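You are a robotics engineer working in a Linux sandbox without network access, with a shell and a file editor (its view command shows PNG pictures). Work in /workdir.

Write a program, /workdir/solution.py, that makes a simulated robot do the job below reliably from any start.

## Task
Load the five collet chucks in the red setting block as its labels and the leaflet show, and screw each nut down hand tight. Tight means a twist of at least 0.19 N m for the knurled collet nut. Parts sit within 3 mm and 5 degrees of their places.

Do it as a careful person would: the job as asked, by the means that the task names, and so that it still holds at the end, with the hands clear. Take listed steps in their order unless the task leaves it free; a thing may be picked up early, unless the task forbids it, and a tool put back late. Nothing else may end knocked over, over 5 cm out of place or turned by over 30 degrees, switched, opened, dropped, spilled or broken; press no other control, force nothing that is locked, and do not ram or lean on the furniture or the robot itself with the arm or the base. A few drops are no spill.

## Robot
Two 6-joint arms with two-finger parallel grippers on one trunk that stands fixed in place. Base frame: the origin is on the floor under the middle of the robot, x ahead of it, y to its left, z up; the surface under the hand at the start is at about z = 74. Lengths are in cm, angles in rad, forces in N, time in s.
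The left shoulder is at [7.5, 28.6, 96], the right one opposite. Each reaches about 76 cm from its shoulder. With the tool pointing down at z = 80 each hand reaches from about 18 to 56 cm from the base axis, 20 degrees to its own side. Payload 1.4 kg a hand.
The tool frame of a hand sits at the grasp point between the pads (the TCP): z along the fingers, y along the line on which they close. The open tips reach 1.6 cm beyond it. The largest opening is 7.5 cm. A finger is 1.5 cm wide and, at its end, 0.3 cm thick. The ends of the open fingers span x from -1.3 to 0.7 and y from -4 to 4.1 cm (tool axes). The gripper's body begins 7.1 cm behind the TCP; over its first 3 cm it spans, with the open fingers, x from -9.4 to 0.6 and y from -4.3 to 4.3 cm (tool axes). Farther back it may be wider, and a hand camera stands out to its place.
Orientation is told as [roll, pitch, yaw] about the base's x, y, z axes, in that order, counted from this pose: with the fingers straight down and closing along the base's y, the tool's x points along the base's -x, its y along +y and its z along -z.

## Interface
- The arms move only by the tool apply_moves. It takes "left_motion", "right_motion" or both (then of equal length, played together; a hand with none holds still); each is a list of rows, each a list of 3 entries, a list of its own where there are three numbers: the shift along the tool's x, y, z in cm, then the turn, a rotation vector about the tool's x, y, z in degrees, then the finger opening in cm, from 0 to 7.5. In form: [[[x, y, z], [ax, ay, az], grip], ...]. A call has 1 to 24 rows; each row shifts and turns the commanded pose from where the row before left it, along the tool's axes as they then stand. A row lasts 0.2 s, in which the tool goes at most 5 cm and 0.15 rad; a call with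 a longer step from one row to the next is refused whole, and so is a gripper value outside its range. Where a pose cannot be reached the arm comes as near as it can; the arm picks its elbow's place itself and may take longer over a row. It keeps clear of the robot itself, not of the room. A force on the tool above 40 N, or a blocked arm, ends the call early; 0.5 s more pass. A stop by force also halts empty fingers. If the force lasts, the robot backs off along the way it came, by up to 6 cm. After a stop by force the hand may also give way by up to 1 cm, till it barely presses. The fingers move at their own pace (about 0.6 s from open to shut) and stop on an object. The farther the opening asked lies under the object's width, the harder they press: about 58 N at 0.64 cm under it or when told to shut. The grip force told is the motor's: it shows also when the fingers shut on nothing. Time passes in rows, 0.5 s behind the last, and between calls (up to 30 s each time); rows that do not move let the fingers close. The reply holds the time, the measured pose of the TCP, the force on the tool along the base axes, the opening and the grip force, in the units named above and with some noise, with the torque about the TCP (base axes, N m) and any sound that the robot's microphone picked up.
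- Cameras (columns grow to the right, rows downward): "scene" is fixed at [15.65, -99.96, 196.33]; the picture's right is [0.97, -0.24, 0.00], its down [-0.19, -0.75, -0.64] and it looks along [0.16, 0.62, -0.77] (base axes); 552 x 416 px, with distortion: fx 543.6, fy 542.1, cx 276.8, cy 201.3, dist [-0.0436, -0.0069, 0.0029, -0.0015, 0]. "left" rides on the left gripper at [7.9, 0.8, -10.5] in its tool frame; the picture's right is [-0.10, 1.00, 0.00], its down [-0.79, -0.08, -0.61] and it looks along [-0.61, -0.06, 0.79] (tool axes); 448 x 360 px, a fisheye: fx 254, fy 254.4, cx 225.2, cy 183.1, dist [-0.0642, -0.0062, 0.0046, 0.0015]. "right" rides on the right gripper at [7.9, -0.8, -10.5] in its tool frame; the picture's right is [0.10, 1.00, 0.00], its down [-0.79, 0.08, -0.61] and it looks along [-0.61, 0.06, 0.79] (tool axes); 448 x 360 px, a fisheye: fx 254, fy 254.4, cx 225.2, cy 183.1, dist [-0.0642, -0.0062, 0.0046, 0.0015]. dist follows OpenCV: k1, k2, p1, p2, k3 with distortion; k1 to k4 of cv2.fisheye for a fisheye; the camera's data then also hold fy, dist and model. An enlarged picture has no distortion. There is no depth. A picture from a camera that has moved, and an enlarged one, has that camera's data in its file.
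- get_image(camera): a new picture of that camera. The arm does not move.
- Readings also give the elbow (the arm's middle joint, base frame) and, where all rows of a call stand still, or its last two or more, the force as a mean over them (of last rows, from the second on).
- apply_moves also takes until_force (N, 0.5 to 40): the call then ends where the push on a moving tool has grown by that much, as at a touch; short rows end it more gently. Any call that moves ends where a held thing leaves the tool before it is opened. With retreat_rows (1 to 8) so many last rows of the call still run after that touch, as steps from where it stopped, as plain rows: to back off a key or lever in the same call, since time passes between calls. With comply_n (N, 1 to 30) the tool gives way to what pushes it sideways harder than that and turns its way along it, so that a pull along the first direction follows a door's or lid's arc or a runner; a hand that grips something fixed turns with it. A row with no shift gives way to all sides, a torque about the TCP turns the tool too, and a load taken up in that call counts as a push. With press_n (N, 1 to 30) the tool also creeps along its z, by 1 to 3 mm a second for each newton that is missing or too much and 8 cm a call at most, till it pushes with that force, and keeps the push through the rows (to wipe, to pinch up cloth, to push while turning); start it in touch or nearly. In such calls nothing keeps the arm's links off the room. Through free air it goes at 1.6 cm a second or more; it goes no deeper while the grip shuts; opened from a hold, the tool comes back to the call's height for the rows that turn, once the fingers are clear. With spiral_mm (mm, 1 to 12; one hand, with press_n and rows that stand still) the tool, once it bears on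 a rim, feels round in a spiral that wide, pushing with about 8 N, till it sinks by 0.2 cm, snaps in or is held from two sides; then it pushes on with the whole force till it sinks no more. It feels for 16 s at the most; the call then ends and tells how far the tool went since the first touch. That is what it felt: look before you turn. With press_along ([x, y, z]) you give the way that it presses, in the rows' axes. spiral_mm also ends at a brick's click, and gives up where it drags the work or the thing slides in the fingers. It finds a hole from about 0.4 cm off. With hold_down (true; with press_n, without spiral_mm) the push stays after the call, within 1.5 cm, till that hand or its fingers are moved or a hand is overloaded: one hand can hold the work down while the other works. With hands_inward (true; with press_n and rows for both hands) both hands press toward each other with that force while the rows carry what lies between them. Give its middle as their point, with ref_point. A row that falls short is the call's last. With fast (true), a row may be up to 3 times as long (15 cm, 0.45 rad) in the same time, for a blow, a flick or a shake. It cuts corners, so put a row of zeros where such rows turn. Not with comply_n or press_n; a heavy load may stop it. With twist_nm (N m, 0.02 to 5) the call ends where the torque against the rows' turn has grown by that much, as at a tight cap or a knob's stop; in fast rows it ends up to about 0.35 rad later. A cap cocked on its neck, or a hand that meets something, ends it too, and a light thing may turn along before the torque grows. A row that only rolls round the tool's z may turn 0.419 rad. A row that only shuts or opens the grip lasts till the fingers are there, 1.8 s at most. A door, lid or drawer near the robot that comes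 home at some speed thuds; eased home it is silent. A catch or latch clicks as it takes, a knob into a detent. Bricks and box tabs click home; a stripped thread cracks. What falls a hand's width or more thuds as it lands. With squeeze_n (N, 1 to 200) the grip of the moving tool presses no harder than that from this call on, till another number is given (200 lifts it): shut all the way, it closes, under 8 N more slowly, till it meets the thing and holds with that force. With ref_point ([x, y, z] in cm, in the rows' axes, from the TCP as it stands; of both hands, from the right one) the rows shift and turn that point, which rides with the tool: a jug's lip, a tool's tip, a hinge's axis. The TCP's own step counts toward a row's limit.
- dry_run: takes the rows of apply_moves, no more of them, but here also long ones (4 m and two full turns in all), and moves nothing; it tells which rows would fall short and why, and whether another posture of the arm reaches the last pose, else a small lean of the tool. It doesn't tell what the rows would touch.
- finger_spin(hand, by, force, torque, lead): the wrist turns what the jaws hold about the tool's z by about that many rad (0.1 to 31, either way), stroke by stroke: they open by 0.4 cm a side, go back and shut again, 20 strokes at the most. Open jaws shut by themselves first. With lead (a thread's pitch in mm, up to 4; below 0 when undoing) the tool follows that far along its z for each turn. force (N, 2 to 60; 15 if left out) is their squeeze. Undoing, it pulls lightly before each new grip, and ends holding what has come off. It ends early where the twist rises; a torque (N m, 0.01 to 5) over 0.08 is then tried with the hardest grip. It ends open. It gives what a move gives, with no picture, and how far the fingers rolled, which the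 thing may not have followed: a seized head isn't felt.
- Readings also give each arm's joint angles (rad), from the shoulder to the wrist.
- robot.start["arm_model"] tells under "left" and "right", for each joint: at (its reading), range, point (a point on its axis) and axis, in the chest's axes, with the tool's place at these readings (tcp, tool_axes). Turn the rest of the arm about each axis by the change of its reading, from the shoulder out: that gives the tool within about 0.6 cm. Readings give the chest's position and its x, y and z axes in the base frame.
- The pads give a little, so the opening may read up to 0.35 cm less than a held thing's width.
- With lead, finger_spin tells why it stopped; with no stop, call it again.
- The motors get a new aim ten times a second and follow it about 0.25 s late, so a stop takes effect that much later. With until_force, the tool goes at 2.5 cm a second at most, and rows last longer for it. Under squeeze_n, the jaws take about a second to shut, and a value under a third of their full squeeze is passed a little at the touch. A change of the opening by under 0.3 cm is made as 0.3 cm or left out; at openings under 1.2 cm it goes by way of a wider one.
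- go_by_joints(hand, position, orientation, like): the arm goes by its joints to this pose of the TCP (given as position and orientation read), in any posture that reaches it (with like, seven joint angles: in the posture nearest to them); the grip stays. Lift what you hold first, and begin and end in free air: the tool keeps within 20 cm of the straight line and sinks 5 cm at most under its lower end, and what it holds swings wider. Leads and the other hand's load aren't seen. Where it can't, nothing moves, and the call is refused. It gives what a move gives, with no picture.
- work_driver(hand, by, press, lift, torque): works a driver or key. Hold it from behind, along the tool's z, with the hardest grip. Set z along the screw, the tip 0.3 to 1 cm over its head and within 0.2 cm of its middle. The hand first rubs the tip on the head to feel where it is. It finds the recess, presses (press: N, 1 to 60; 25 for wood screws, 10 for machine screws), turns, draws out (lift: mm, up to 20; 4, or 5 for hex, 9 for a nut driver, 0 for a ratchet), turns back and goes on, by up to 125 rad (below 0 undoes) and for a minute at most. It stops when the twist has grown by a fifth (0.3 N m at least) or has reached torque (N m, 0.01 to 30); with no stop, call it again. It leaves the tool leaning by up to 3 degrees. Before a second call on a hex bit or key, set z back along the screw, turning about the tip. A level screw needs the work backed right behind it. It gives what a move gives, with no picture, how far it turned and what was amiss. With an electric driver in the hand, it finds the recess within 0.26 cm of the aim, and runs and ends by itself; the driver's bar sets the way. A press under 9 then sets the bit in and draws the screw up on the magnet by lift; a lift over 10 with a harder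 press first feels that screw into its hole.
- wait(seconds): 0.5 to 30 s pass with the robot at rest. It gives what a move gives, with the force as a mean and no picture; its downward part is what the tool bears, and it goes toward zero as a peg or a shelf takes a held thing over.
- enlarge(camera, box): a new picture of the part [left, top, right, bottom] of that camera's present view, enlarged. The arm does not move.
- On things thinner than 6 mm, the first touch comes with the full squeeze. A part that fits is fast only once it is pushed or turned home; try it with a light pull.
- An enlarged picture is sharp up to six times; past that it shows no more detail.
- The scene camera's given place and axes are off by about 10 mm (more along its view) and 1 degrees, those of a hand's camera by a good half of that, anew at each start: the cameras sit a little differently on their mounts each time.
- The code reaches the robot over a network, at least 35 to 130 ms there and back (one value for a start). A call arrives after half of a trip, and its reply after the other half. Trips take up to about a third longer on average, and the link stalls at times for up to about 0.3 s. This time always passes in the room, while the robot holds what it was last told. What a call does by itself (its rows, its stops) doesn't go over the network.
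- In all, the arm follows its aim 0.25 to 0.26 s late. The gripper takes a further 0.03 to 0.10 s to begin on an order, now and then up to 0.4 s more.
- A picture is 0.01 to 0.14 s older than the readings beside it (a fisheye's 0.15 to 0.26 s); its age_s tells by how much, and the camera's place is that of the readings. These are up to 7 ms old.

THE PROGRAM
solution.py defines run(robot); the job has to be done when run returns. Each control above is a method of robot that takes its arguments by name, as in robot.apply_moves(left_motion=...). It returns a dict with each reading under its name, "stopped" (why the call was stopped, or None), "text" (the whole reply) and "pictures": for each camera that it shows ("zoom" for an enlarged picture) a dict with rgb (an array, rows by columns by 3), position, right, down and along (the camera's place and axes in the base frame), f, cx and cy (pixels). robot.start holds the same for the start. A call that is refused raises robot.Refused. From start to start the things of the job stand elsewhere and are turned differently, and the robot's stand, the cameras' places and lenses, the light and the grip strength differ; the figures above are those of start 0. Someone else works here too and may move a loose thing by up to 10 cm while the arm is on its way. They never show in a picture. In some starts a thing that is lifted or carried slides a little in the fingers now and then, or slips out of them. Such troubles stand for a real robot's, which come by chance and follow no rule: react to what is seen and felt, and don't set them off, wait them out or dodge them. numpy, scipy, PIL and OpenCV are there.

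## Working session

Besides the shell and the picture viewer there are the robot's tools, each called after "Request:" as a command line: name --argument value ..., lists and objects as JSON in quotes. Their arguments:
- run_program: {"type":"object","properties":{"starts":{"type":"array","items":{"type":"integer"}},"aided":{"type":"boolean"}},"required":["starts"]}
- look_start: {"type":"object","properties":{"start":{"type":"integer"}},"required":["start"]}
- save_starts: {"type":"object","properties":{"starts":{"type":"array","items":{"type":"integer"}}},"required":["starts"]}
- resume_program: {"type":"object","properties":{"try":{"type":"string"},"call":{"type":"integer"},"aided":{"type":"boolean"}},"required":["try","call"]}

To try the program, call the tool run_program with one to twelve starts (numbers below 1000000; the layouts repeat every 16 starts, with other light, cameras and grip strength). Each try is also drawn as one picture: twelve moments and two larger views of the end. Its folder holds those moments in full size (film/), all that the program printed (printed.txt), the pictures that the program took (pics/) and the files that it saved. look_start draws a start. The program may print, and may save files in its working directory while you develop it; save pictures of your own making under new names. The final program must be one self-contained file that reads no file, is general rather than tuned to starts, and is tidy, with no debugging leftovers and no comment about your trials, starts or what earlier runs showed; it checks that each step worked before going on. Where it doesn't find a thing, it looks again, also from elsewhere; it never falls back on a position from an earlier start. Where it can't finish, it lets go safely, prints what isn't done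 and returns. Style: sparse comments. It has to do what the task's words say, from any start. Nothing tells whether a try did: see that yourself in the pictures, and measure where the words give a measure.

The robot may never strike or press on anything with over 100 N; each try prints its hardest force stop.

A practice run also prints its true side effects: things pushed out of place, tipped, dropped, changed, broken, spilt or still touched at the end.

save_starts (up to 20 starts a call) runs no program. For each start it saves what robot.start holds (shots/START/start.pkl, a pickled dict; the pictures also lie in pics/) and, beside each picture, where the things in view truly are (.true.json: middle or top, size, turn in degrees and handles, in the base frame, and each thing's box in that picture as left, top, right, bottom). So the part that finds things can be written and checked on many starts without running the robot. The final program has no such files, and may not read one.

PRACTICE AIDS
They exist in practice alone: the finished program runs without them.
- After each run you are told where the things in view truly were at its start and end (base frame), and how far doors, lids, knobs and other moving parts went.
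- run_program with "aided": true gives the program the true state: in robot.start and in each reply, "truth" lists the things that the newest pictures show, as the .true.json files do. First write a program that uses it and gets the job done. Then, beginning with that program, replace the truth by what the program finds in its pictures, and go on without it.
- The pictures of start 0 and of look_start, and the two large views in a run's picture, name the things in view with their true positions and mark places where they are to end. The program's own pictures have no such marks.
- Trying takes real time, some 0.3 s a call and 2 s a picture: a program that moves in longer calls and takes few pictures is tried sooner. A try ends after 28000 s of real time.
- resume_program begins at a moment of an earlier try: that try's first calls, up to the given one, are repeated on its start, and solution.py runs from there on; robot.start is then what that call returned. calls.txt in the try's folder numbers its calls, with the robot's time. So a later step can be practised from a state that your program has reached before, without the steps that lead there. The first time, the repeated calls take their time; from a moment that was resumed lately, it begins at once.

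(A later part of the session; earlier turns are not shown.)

View /tmp/a.png

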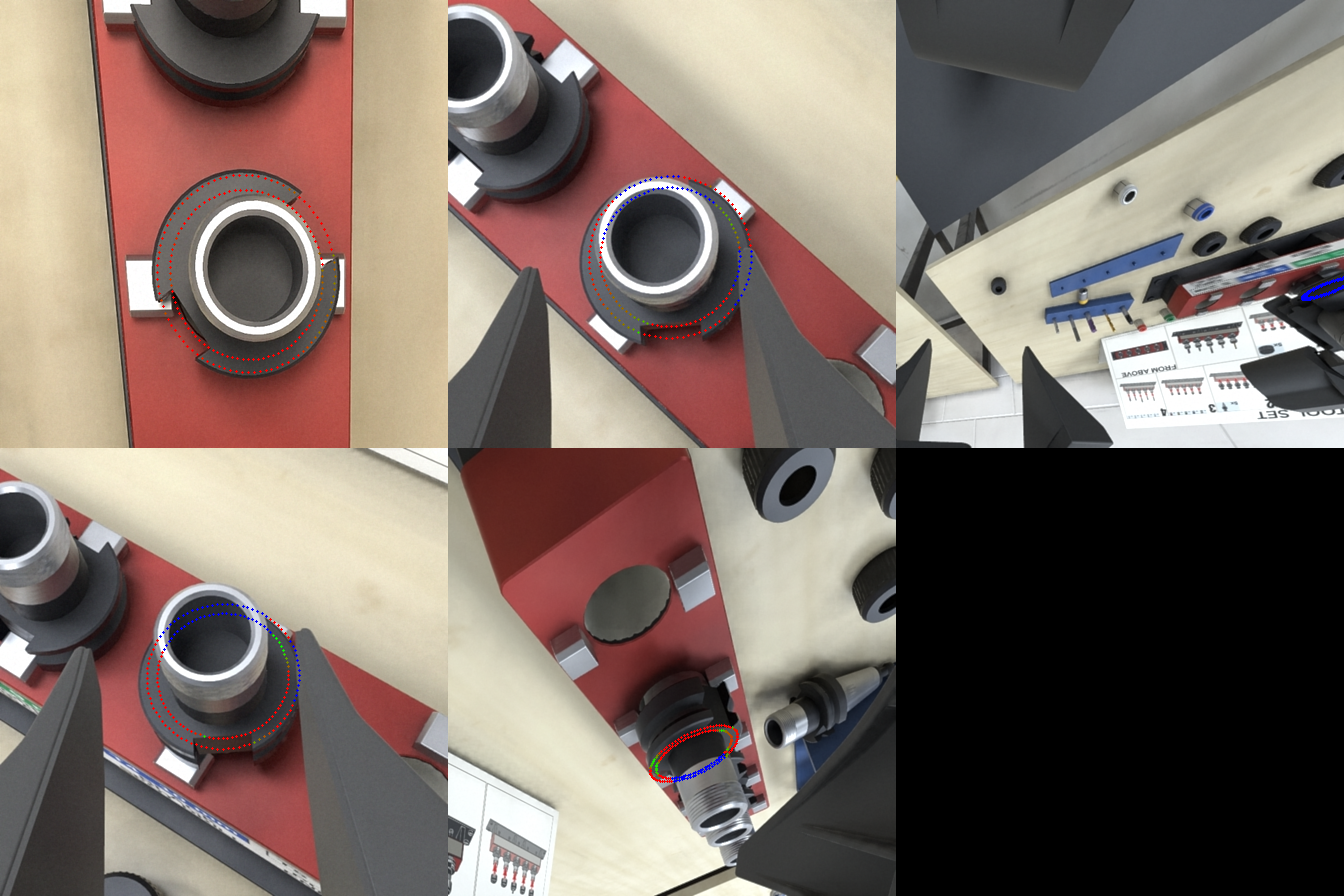

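```bash
cd /workdir; ls dev dev/src; wc -l dev/src/*
```

```text
dev:
__pycache__
build.py
calls.py
ed.py
fitk.py
fitk2.py
g1.py
g2.py
g3.py
g4.py
g5.py
harness.py
kin0.py
linkfit.py
m.py
mock.py
par.sh
pick_survey.py
prep.py
q.py
sfm.py
sol.py
src
st.py
t_cal.py
t_find.py
t_plan.py
top.py
util.py
x_common.py
x_data.py
x_fine.py
x_geo.py
x_phys1.py
x_phys2.py
x_run.py
x_survey.py

dev/src:
00_head.py
10_arm.py
20_view.py
22_shape.py
24_parts.py
26_hand.py
30_calib.py
35_fit.py
40_find.py
44_route.py
45_plan.py
50_body.py
60_survey.py
65_hands.py
70_handle.py
80_job.py
   110 dev/src/00_head.py
   128 dev/src/10_arm.py
    57 dev/src/20_view.py
   147 dev/src/22_shape.py
    57 dev/src/24_parts.py
    72 dev/src/26_hand.py
   192 dev/src/30_calib.py
   114 dev/src/35_fit.py
   421 dev/src/40_find.py
    82 dev/src/44_route.py
   163 dev/src/45_plan.py
    95 dev/src/50_body.py
    17 dev/src/60_survey.py
    84 dev/src/65_hands.py
   208 dev/src/70_handle.py
   293 dev/src/80_job.py
  2240 total
```

```bash
cd /workdir/dev; cat src/00_head.py src/10_arm.py src/20_view.py src/22_shape.py src/24_parts.py
```

```text
"""Loads five collet chucks in the setting block: chucks, collets, cutters, then nuts. Units: cm, rad, N."""
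import copy
import functools
import itertools
from collections import Counter
from dataclasses import dataclass

import cv2
import numpy as np
import scipy.sparse as sparse
from scipy import ndimage
from scipy.optimize import linear_sum_assignment
from scipy.sparse.csgraph import dijkstra
from scipy.spatial import ConvexHull
from scipy.spatial.transform import Rotation

cv2.setNumThreads(1)
X, Y, Z = np.eye(3)
DOWN = np.diag([-1.0, 1.0, -1.0])


class Trouble(Exception):
    """A step did not work out."""


# ---------------------------------------------------------------- geometry

def norm(v):
    return np.sqrt(np.einsum("...i,...i", v, v))


def unit(v):
    v = np.asarray(v, float)
    return v / (norm(v)[..., None] + 1e-12)


def skew(v):
    v = np.asarray(v, float)
    k = np.zeros(v.shape[:-1] + (3, 3))
    k[..., 0, 1], k[..., 0, 2], k[..., 1, 2] = -v[..., 2], v[..., 1], -v[..., 0]
    return k - np.swapaxes(k, -1, -2)


def turn(v):
    v = np.asarray(v, float)
    a = norm(v)[..., None, None]
    k = skew(unit(v))
    return np.eye(3) + np.sin(a) * k + (1 - np.cos(a)) * (k @ k)


def about(axis, angle):
    return turn(np.multiply.outer(angle, axis))


def turn_vector(rot):
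    return Rotation.from_matrix(rot).as_rotvec()


def turn_between(a, b):
    c = np.cross(a, b)
    return turn(unit(c) * np.arctan2(norm(c), np.dot(a, b)))


def frame(rot=np.eye(3), pos=(0, 0, 0)):
    rot, pos = np.asarray(rot, float), np.asarray(pos, float)
    m = np.zeros(np.broadcast_shapes(rot.shape[:-2], pos.shape[:-1]) + (4, 4))
    m[..., :3, :3], m[..., :3, 3], m[..., 3, 3] = rot, pos, 1
    return m


def inverse(m):
    rot = np.swapaxes(m[..., :3, :3], -1, -2)
    return frame(rot, -(rot @ m[..., :3, 3:])[..., 0])


def carry(m, points):
    return np.asarray(points, float) @ np.swapaxes(m[..., :3, :3], -1, -2) + m[..., None, :3, 3]


def shifted(m, by):
    return frame(m[..., :3, :3], m[..., :3, 3] + by)


def swung(m, rot, centre):
    return frame(rot, centre - rot @ centre) @ m


def nudge(v):
    return frame(turn(v[3:]), v[:3])


def gap(a, b):
    off = inverse(a) @ b
    return np.r_[off[:3, 3], turn_vector(off[:3, :3])]


def blend(a, b, steps):
    t = np.linspace(0, 1, steps + 1)[1:, None]
    rot = a[:3, :3] @ turn(t * turn_vector(a[:3, :3].T @ b[:3, :3]))
    return frame(rot, a[:3, 3] + t * (b[:3, 3] - a[:3, 3]))


def wrap(angle, period=2 * np.pi):
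    return (angle + period / 2) % period - period / 2


def heading(v):
    return np.arctan2(v[..., 1], v[..., 0])


# ---------------------------------------------------------------- arm model

UPPER, FORE, WRIST, BEND = 26.4, 25.214, 7.407, 0.2405
TIP = np.array([4.4, 0.0, 16.62])
LOW = np.array([-2.5, -1.53, BEND + 0.2, -1.535, -1.535, -2.059])
HIGH = np.array([2.5, 2.05, 3.05, 1.535, 1.535, 2.059])
PLAY = np.radians([0.125, 0, 0, 0, 0.055, 0.027])
SAG = np.radians([0, 0.053, 0.045, 0.62, 1.15, 0])
YIELD = np.radians([0.9, 0.85, 1.03, 6.3, 6.9, 7.4])
LEAN = nudge(np.array([0, 0, 0.2, 0, -0.013, 0]))
MASSES = (1.25, 0.85, 0.45, 0.35, 0.5)


class Arm:
    """Kinematics of one arm, and what has been learnt about the errors of its readings."""

    def __init__(self, name, start):
        self.name, self.side = name, 1 if name == "left" else -1
        self.given_root = frame(pos=(6.0, 30.0 * self.side, 96.0))
        self.root = self.given_root @ LEAN
        self.offsets, self.play, self.sag = np.zeros(6), np.zeros(6), SAG.copy()
        self.read = self.pose_in(start)
        self.given_mount = inverse(self.read) @ camera_pose(start["pictures"][name])
        self.mount = self.given_mount.copy()
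        self.joints = self.joints_read(self.read)
        self.width, self.grip = start[name + "_width"], 7.5
        self.load, self.hold = None, frame()
        self.weight, self.lever = 0.0, np.zeros(3)
        self.aim = self.joints

    def pose_in(self, reply):
        rot = Rotation.from_euler("xyz", reply[self.name + "_orientation"]).as_matrix()
        return frame(rot @ DOWN, reply[self.name + "_position"])

    def chain(self, q):
        """Points on the six joints, their axes and the tool's pose."""
        q0, q1, q2, q3, q4, q5 = np.moveaxis(q, -1, 0)
        yaw = self.root[:3, :3] @ about(Z, q0)
        out, side, up = np.moveaxis(yaw, -1, 0)

        def link(pitch):
            return np.sin(pitch)[..., None] * out + np.cos(pitch)[..., None] * up

        p1 = self.root[:3, 3] + 2 * out
        p2 = p1 + UPPER * link(q1)
        p3 = p2 + FORE * link(q1 + q2 - BEND)
        p4 = p3 + WRIST * link(q1 + q2 + q3)
        wrist = yaw @ about(Y, q1 + q2 + q3)
        rot = wrist @ about(X, -q4) @ about(Z, q5)
        points = np.stack([p1 - 2 * out, p1, p2, p3, p4, p4], -2)
        axes = np.stack([up, side, side, side, -wrist[..., 0], rot[..., 2]], -2)
        return points, axes, frame(rot, p4 + rot @ TIP)

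    def forward(self, q):
        return self.chain(q)[2]

    def inverse(self, pose):
        """Joint angles for a pose, and their least distance from a limit (below 0: out of reach)."""
        pose = inverse(self.root) @ pose
        rot = pose[..., :3, :3]
        w = pose[..., :3, 3] - rot @ TIP
        q0 = heading(w)
        m = about(Z, -q0) @ rot
        q4 = np.arcsin(np.clip(m[..., 1, 2], -1, 1))
        pitch = np.arctan2(m[..., 0, 2], m[..., 2, 2]) % (2 * np.pi)
        r = norm(w[..., :2]) - 2 - WRIST * np.sin(pitch)
        z = w[..., 2] - WRIST * np.cos(pitch)
        c = (r * r + z * z - UPPER ** 2 - FORE ** 2) / (2 * UPPER * FORE)
        elbow = np.arccos(np.clip(c, -1, 1))
        q1 = np.arctan2(r, z) - np.arctan2(FORE * np.sin(elbow), UPPER + FORE * np.cos(elbow))
        q = np.stack([q0, q1, elbow + BEND, pitch - q1 - elbow - BEND, q4, np.arctan2(m[..., 1, 0], m[..., 1, 1])], -1)
        return q, self.room(q)

    def joints_read(self, pose):
        return self.inverse(self.root @ inverse(self.given_root) @ pose)[0]

    def room(self, q):
        q = q - self.offsets
        return np.minimum(q - LOW, HIGH - q).min(-1)

    def torques(self, q):
        p, axes, tool = self.chain(q)
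        centres = [(p[..., k, :] + p[..., k + 1, :]) / 2 for k in (1, 2, 3)]
        centres += [p[..., 4, :] + d * tool[..., :3, 2] for d in (3, 8)]
        total = np.zeros(np.shape(q))
        for k, (centre, mass) in enumerate(zip(centres, MASSES)):
            moment = (np.cross(centre[..., None, :] - p, -0.0981 * mass * Z) * axes).sum(-1)
            total[..., :k + 2] += moment[..., :k + 2]
        return total

    def leverage(self, q):
        """Joint torques for each newton that hangs from the point lever of the tool."""
        p, axes, tool = self.chain(q)
        return (np.cross(carry(tool, [self.lever]) - p, -0.01 * Z) * axes).sum(-1)

    def bias(self, q):
        return self.offsets + self.sag * (self.torques(q) + (self.weight and self.weight * self.leverage(q)))

    def follow(self, q):
        self.play = np.clip(self.play - (q - self.joints), -PLAY, PLAY)
        self.joints = q

    def true_joints(self, q=None, play=None):
        q, play = (self.joints, self.play) if q is None else (q, play)
        return q + self.bias(q) + play

    @property
    def tool(self):
        return self.forward(self.true_joints())

    def camera(self, q=None, play=None):
        return self.forward(self.true_joints(q, play)) @ self.mount

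    def commands(self, q, weight, fresh):
        """Commands that take the soft joints through these true angles, and the readings that go with them.

        The weight borne changes to this one on the way. With fresh, what the last command was off by fades out.
        """
        t = np.linspace(0, 1, len(q))[:, None]
        borne = self.leverage(q) * (self.weight + t * (weight - self.weight))
        readings = q - self.offsets - self.sag * (self.torques(q) + borne) - self.play
        aims = readings - YIELD * borne
        return aims + (self.aim - aims[0]) * (1 - fresh * t), readings

    def assume_free(self):
        self.aim = self.joints - YIELD * self.weight * self.leverage(self.joints)


# ---------------------------------------------------------------- pictures

def camera_pose(picture):
    u, _, vt = np.linalg.svd(np.array([picture["right"], picture["down"], picture["along"]], float).T)
    return frame(u @ vt, picture["position"])


class View:
    """An enlarged picture of a hand's camera, with the best known pose of that camera."""

    def __init__(self, picture, arm):
        self.rgb, self.f = np.ascontiguousarray(picture["rgb"]), float(picture["f"])
        self.centre = np.array([picture["cx"], picture["cy"]], float) - 0.5
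        self.size = np.array(self.rgb.shape[1::-1])
        self.arm, self.width = arm, arm.width
        self.joints = arm.joints_read(camera_pose(picture) @ inverse(arm.given_mount))
        self.play = arm.play.copy()
        self.pose = arm.camera(self.joints, self.play)
        self.fingers = finger_things(arm.tool, arm.width)

    @property
    def eye(self):
        return self.pose[:3, 3]

    @property
    def tool(self):
        return self.pose @ inverse(self.arm.mount)

    def project(self, points):
        c = (points - self.eye) @ self.pose[:3, :3]
        return c[..., :2] / np.maximum(c[..., 2:], 0.5) * self.f + self.centre

    def inside(self, uv, border=2):
        return ((uv >= border) & (uv <= self.size - 1 - border)).all(-1)

    def own_rays(self, uv):
        d = (np.asarray(uv, float) - self.centre) / self.f
        return unit(np.concatenate([d, np.ones(d.shape[:-1] + (1,))], -1))

    def rays(self, uv):
        return self.own_rays(uv) @ self.pose[:3, :3].T


def sample(image, uv):
    flat = np.ascontiguousarray(uv, np.float32).reshape(-1, 2)
    rows = np.resize(flat, (len(flat) // 1024 + 1, 1024, 2))
    out = cv2.remap(image, rows, None, cv2.INTER_LINEAR, borderMode=cv2.BORDER_REPLICATE)
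    return out.reshape(-1, *image.shape[2:])[:len(flat)].reshape(uv.shape[:-1] + image.shape[2:])


def fisheye_pixels(lens, rays):
    r = norm(rays[..., :2]) + 1e-9
    a = np.arctan2(r, rays[..., 2])
    bent = a * (1 + sum(k * a ** (2 * i + 2) for i, k in enumerate(lens["dist"])))
    return rays[..., :2] * (bent / r)[..., None] * [lens["f"], lens["fy"]] + [lens["cx"], lens["cy"]]


# ---------------------------------------------------------------- shapes

CUBE = np.array(list(itertools.product((-1, 1), repeat=3)))


def box_distance(p, box):
    x, y, z = np.moveaxis(abs(p - box[:3]) - box[3:], -1, 0)
    return np.sqrt(np.maximum(x, 0) ** 2 + np.maximum(y, 0) ** 2 + np.maximum(z, 0) ** 2) + np.minimum(np.maximum(np.maximum(x, y), z), 0)


def span(x, y, z):
    ends = np.array([(-a, a) if np.isscalar(a) else a for a in (x, y, z)], float)
    return np.r_[ends.mean(1), np.ptp(ends, axis=1) / 2]


def loop(corners):
    return list(zip(corners, corners[1:] + corners[:1]))


def rectangle(x, y, z, middle=(0, 0), trim=0.0):
    sides = np.array(loop([(middle[0] + i * x, middle[1] + j * y, z) for i, j in ((1, 1), (-1, 1), (-1, -1), (1, -1))]))
    inward = trim * unit(sides[:, 1] - sides[:, 0])
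    return list(sides + np.stack([inward, -inward], 1))


class Shape:
    """A solid made of an outline of (z, r) turned about z, and boxes; rims (z, r, x, y) and lines show as edges."""
    CELL, PAD = 0.04, 4.0

    def __init__(self, outline=(), boxes=(), rims=(), lines=(), flanks=None):
        self.outline, self.boxes = np.array(outline, float).reshape(-1, 2), list(boxes)
        self.rims = np.array([(tuple(rim) + (0, 0))[:4] for rim in rims], float).reshape(-1, 4)
        self.lines = np.array(lines, float).reshape(-1, 2, 3)
        pairs = np.stack([self.outline[:-1], self.outline[1:]], 1)
        self.flanks = pairs[pairs[:, 1, 0] - pairs[:, 0, 0] > 0.3] if flanks is None else np.array(flanks, float)
        hull = list(self.boxes)
        if len(self.outline):
            self.length, self.radius = self.outline.max(0)
            hull.append(span(self.radius, self.radius, (0, self.length)))
            cells = np.zeros((int((self.radius + self.PAD) / self.CELL), int((self.length + 2 * self.PAD) / self.CELL)), np.uint8)
            corners = np.vstack([self.outline, self.outline[[-1, 0]] * [1, 0]]) + [self.PAD, 0]
            cv2.fillPoly(cells, [np.int32(np.round(corners / self.CELL))], 1)
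            self.table = self.CELL * (ndimage.distance_transform_edt(1 - cells) - ndimage.distance_transform_edt(cells) + cells)
        hull = np.array(hull)
        self.hull = span(*np.stack([(hull[:, :3] - hull[:, 3:]).min(0), (hull[:, :3] + hull[:, 3:]).max(0)], 1))

    def distance(self, p):
        d = [box_distance(p, box) for box in self.boxes]
        if len(self.outline):
            at = np.stack([norm(p[..., :2]), p[..., 2] + self.PAD], -1) / self.CELL
            cell = np.clip(np.rint(at), 0, np.array(self.table.shape) - 1).astype(int)
            d.append(self.table[cell[..., 0], cell[..., 1]] + self.CELL * np.maximum(norm(at - cell) - 1, 0))
        return np.min(d, axis=0)

    def edges(self, eye, spacing):
        """Points on the edges that an eye at this place sees, and the edges' directions there."""
        lines, points, ways = list(self.lines), [], []
        for (z0, r0), (z1, r1) in self.flanks:
            cosine = (r0 + (r1 - r0) / (z1 - z0) * (eye[2] - z0)) / (norm(eye[:2]) + 1e-9)
            for side in (-1, 1) if abs(cosine) < 0.8 else ():
                out = about(Z, heading(eye) + side * np.arccos(cosine))[:, 0]
                lines.append((r0 * out + z0 * Z, r1 * out + z1 * Z))
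        for a, b in lines:
            count = int(norm(b - a) / spacing) + 1
            points.append(a + (np.arange(count)[:, None] + 0.5) / count * (b - a))
            ways.append(np.tile(unit(b - a), (count, 1)))
        for z, r, x, y in self.rims:
            rot = about(Z, np.linspace(0, 2 * np.pi, int(2 * np.pi * r / spacing) + 4, endpoint=False))
            points.append(rot[..., 0] * r + [x, y, z])
            ways.append(rot[..., 1])
        points, ways = np.vstack(points), np.vstack(ways)
        sight = unit(eye - points)
        steps = np.array([0.0, 0.12, 0.25, 0.45, 0.7, 1.1, 1.6, 2.3, 3.2, 4.5, 6.0])
        depth = self.distance(points[:, None] + steps[:, None] * sight[:, None])
        seen = (depth[:, 0] < 0.12) & (depth[:, 1:].min(1) > np.minimum(depth[:, 0], 0) - 0.03)
        seen &= norm(np.cross(ways, sight)) > 0.3
        return points[seen], ways[seen]


@dataclass(eq=False)
class Thing:
    kind: str
    shape: Shape
    pose: np.ndarray
    size: int = 0
    rating: float = 0.0
    origin: np.ndarray = None

    @property
    def axis(self):
        return self.pose[:3, 2]

    @property
    def middle(self):
        return self.point(*self.shape.hull[:3])

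    @property
    def corners(self):
        hull = self.shape.hull
        return carry(self.pose, hull[:3] + hull[3:] * CUBE)

    @property
    def bounds(self):
        middle, half = self.middle, abs(self.pose[:3, :3]) @ self.shape.hull[3:]
        return middle - half, middle + half

    @property
    def foot(self):
        return self.pose[:3, 3]

    @property
    def upright(self):
        return self.axis[2] > 0.9

    def point(self, x, y, z):
        return self.pose[:3, :3] @ [x, y, z] + self.pose[:3, 3]

    def at(self, pose):
        return Thing(self.kind, self.shape, pose, self.size)

    def distance(self, points):
        return self.shape.distance((points - self.pose[:3, 3]) @ self.pose[:3, :3])

    def edges(self, eye, spacing):
        points, ways = self.shape.edges((eye - self.pose[:3, 3]) @ self.pose[:3, :3], spacing)
        return carry(self.pose, points), ways @ self.pose[:3, :3].T


def hidden(points, eye, blockers):
    """Which points an eye cannot see for the things in between."""
    out = np.zeros(len(points), bool)
    for thing in blockers:
        start, end = carry(inverse(thing.pose), points), carry(inverse(thing.pose), [eye])
        hull, run = thing.shape.hull, end - start + 1e-9
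        cross = (np.stack([hull[:3] - hull[3:], hull[:3] + hull[3:]])[:, None] - start) / run
        near, far = np.maximum(cross.min(0).max(1), 0.15 / norm(run)), np.minimum(cross.max(0).min(1), 1)
        todo = np.nonzero(~out & (near < far))[0]
        for _ in range(14):
            if not len(todo):
                break
            room = thing.shape.distance(start[todo] + near[todo, None] * run[todo])
            out[todo[room < 0.02]] = True
            near[todo] += np.maximum(room, 0.12) / norm(run[todo])
            todo = todo[(room >= 0.02) & (near[todo] < far[todo])]
    return out


# ---------------------------------------------------------------- the things of the job

BENCH = 74.0
SIZES = (6, 8, 9, 10, 12)
COLOURS = {6: "red", 8: "yellow", 9: "green", 10: "blue", 12: "white"}
SIGNS = list(itertools.product((-1, 1), repeat=2))

CHUCK = Shape(
    [(0, 0.3), (0.2, 0.55), (0.55, 0.55), (0.7, 0.35), (1.85, 0.35), (1.85, 0.82), (2.25, 0.82), (2.25, 0.89), (7.1, 1.6),
     (7.1, 2.3), (7.9, 2.3), (8.13, 1.9), (8.4, 1.9), (8.62, 2.3), (9.1, 2.3), (9.1, 1.33), (11.3, 1.33), (11.3, 1.38),
     (12.4, 1.38), (12.53, 1.25), (12.53, 1.1), (12.42, 1.0), (9.8, 1.0)],
    rims=[(0.1, 0.45), (1.85, 0.82), (2.25, 0.89), (7.1, 1.6), (7.12, 2.3), (9.04, 2.3), (10.3, 1.33), (12.42, 1.0), (12.42, 1.38)])
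NUT = Shape([(0, 1.75), (1.98, 1.75), (2.22, 1.54), (2.22, 0.82), (1.85, 0.82), (1.85, 1.42), (0, 1.42), (0, 1.75)],
            rims=[(0.05, 1.75), (0, 1.42), (1.98, 1.75), (2.22, 1.54), (2.22, 0.82)])


def collet_shape(bore):
    return Shape([(0, 0.8), (0.2, 0.975), (3.35, 0.975), (3.35, 0.77), (3.66, 0.77), (3.66, bore + 0.08), (3.57, bore), (0, bore), (0, 0.8)],
                 rims=[(0, bore), (0, 0.8), (0.2, 0.975), (2.41, 0.975), (3.27, 0.975), (3.35, 0.77), (3.65, 0.77), (3.57, bore)])


def cutter_shape(radius, shank, length, point):
    return Shape([(0, radius - 0.06), (0.06, radius), (shank, radius), (length - point, radius), (length, 0.01)],
                 rims=[(0.04, radius), (shank, radius), (length - point / 2, radius * (0.5 if point else 0.85))],
                 flanks=[((0.1, radius), (shank, radius)), ((shank, radius * 0.93), (length - point, radius * 0.93))])


COLLETS = {size: collet_shape(size / 20 + 0.025) for size in SIZES}
CUTTERS = {6: cutter_shape(0.3, 4.1, 9.3, 0.2), 8: cutter_shape(0.4, 4.4, 7.2, 0), 9: cutter_shape(0.45, 6.5, 10.5, 0),
           10: cutter_shape(0.5, 5.0, 8.0, 0.5), 12: cutter_shape(0.6, 4.7, 8.3, 0)}

POCKETS = [(0, y) for y in (12.8, 6.4, 0, -6.4, -12.8)]
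KEYS = [(s * 2.35, y) for _, y in POCKETS for s in (-1, 1)]
BLOCK = Shape(
    boxes=[span(3.2, 16.5, (3.65, 7.65)), span(2.9, 16.4, (0.8, 3.65)), span(4, 19.4, (0, 0.8))]
    + [span(0.6, 0.75, (7.65, 8.5)) + [x, y, 0, 0, 0, 0] for x, y in KEYS]
    + [span(0.6, 0.6, (0.8, 1.4)) + [s * 2.4, t * 18.2, 0, 0, 0, 0] for s, t in SIGNS],
    rims=[(7.65, 1.62, x, y) for x, y in POCKETS],
    lines=rectangle(3.2, 16.5, 7.62, trim=0.4) + rectangle(4, 19.4, 0.8, trim=0.2) + [((-3.2, -16, 7.4), (-3.2, 16, 7.4))]
    + [line for key in KEYS for line in rectangle(0.6, 0.65, 8.5, key, 0.1)])
RACK_HOLES = [(-3.5, -7), (-3.5, 0), (-3.5, 7), (3.5, -3.5), (3.5, 3.5)]
RACK = Shape(boxes=[span(7, 10.8, (0, 7.8))], rims=[(7.8, 1.65, x, y) for x, y in RACK_HOLES], lines=rectangle(7, 10.8, 7.8, trim=0.4))
STAND_HOLES = [(0, y) for y in (8, 4, 0, -4, -8)]
STAND = Shape(boxes=[span(2, 10, (0, 2.6))], lines=rectangle(2, 10, 2.6, trim=0.4) + rectangle(2, 10, 0.1, trim=0.4))
PEGS = [(0, y) for y in (9.2, 4.6, 0, -4.6, -9.2)]
STRIP = Shape(boxes=[span(2.2, 11.5, (0, 0.8))] + [span(0.2, 0.2, (0.8, 2.1)) + [x, y, 0, 0, 0, 0] for x, y in PEGS],
              lines=rectangle(2.2, 11.5, 0.8, trim=0.3))
LEAFLET = Shape(boxes=[span((0, 3), 23, (-1, 32))])
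FIXTURES = {"block": BLOCK, "rack": RACK, "stand": STAND, "strip": STRIP}
KINDS = ("chuck", "collet", "cutter", "nut")


def new_part(kind, size, pose):
    shape = {"chuck": CHUCK, "nut": NUT}.get(kind) or {"collet": COLLETS, "cutter": CUTTERS}[kind][size]
    return Thing(kind, shape, pose, size)
```

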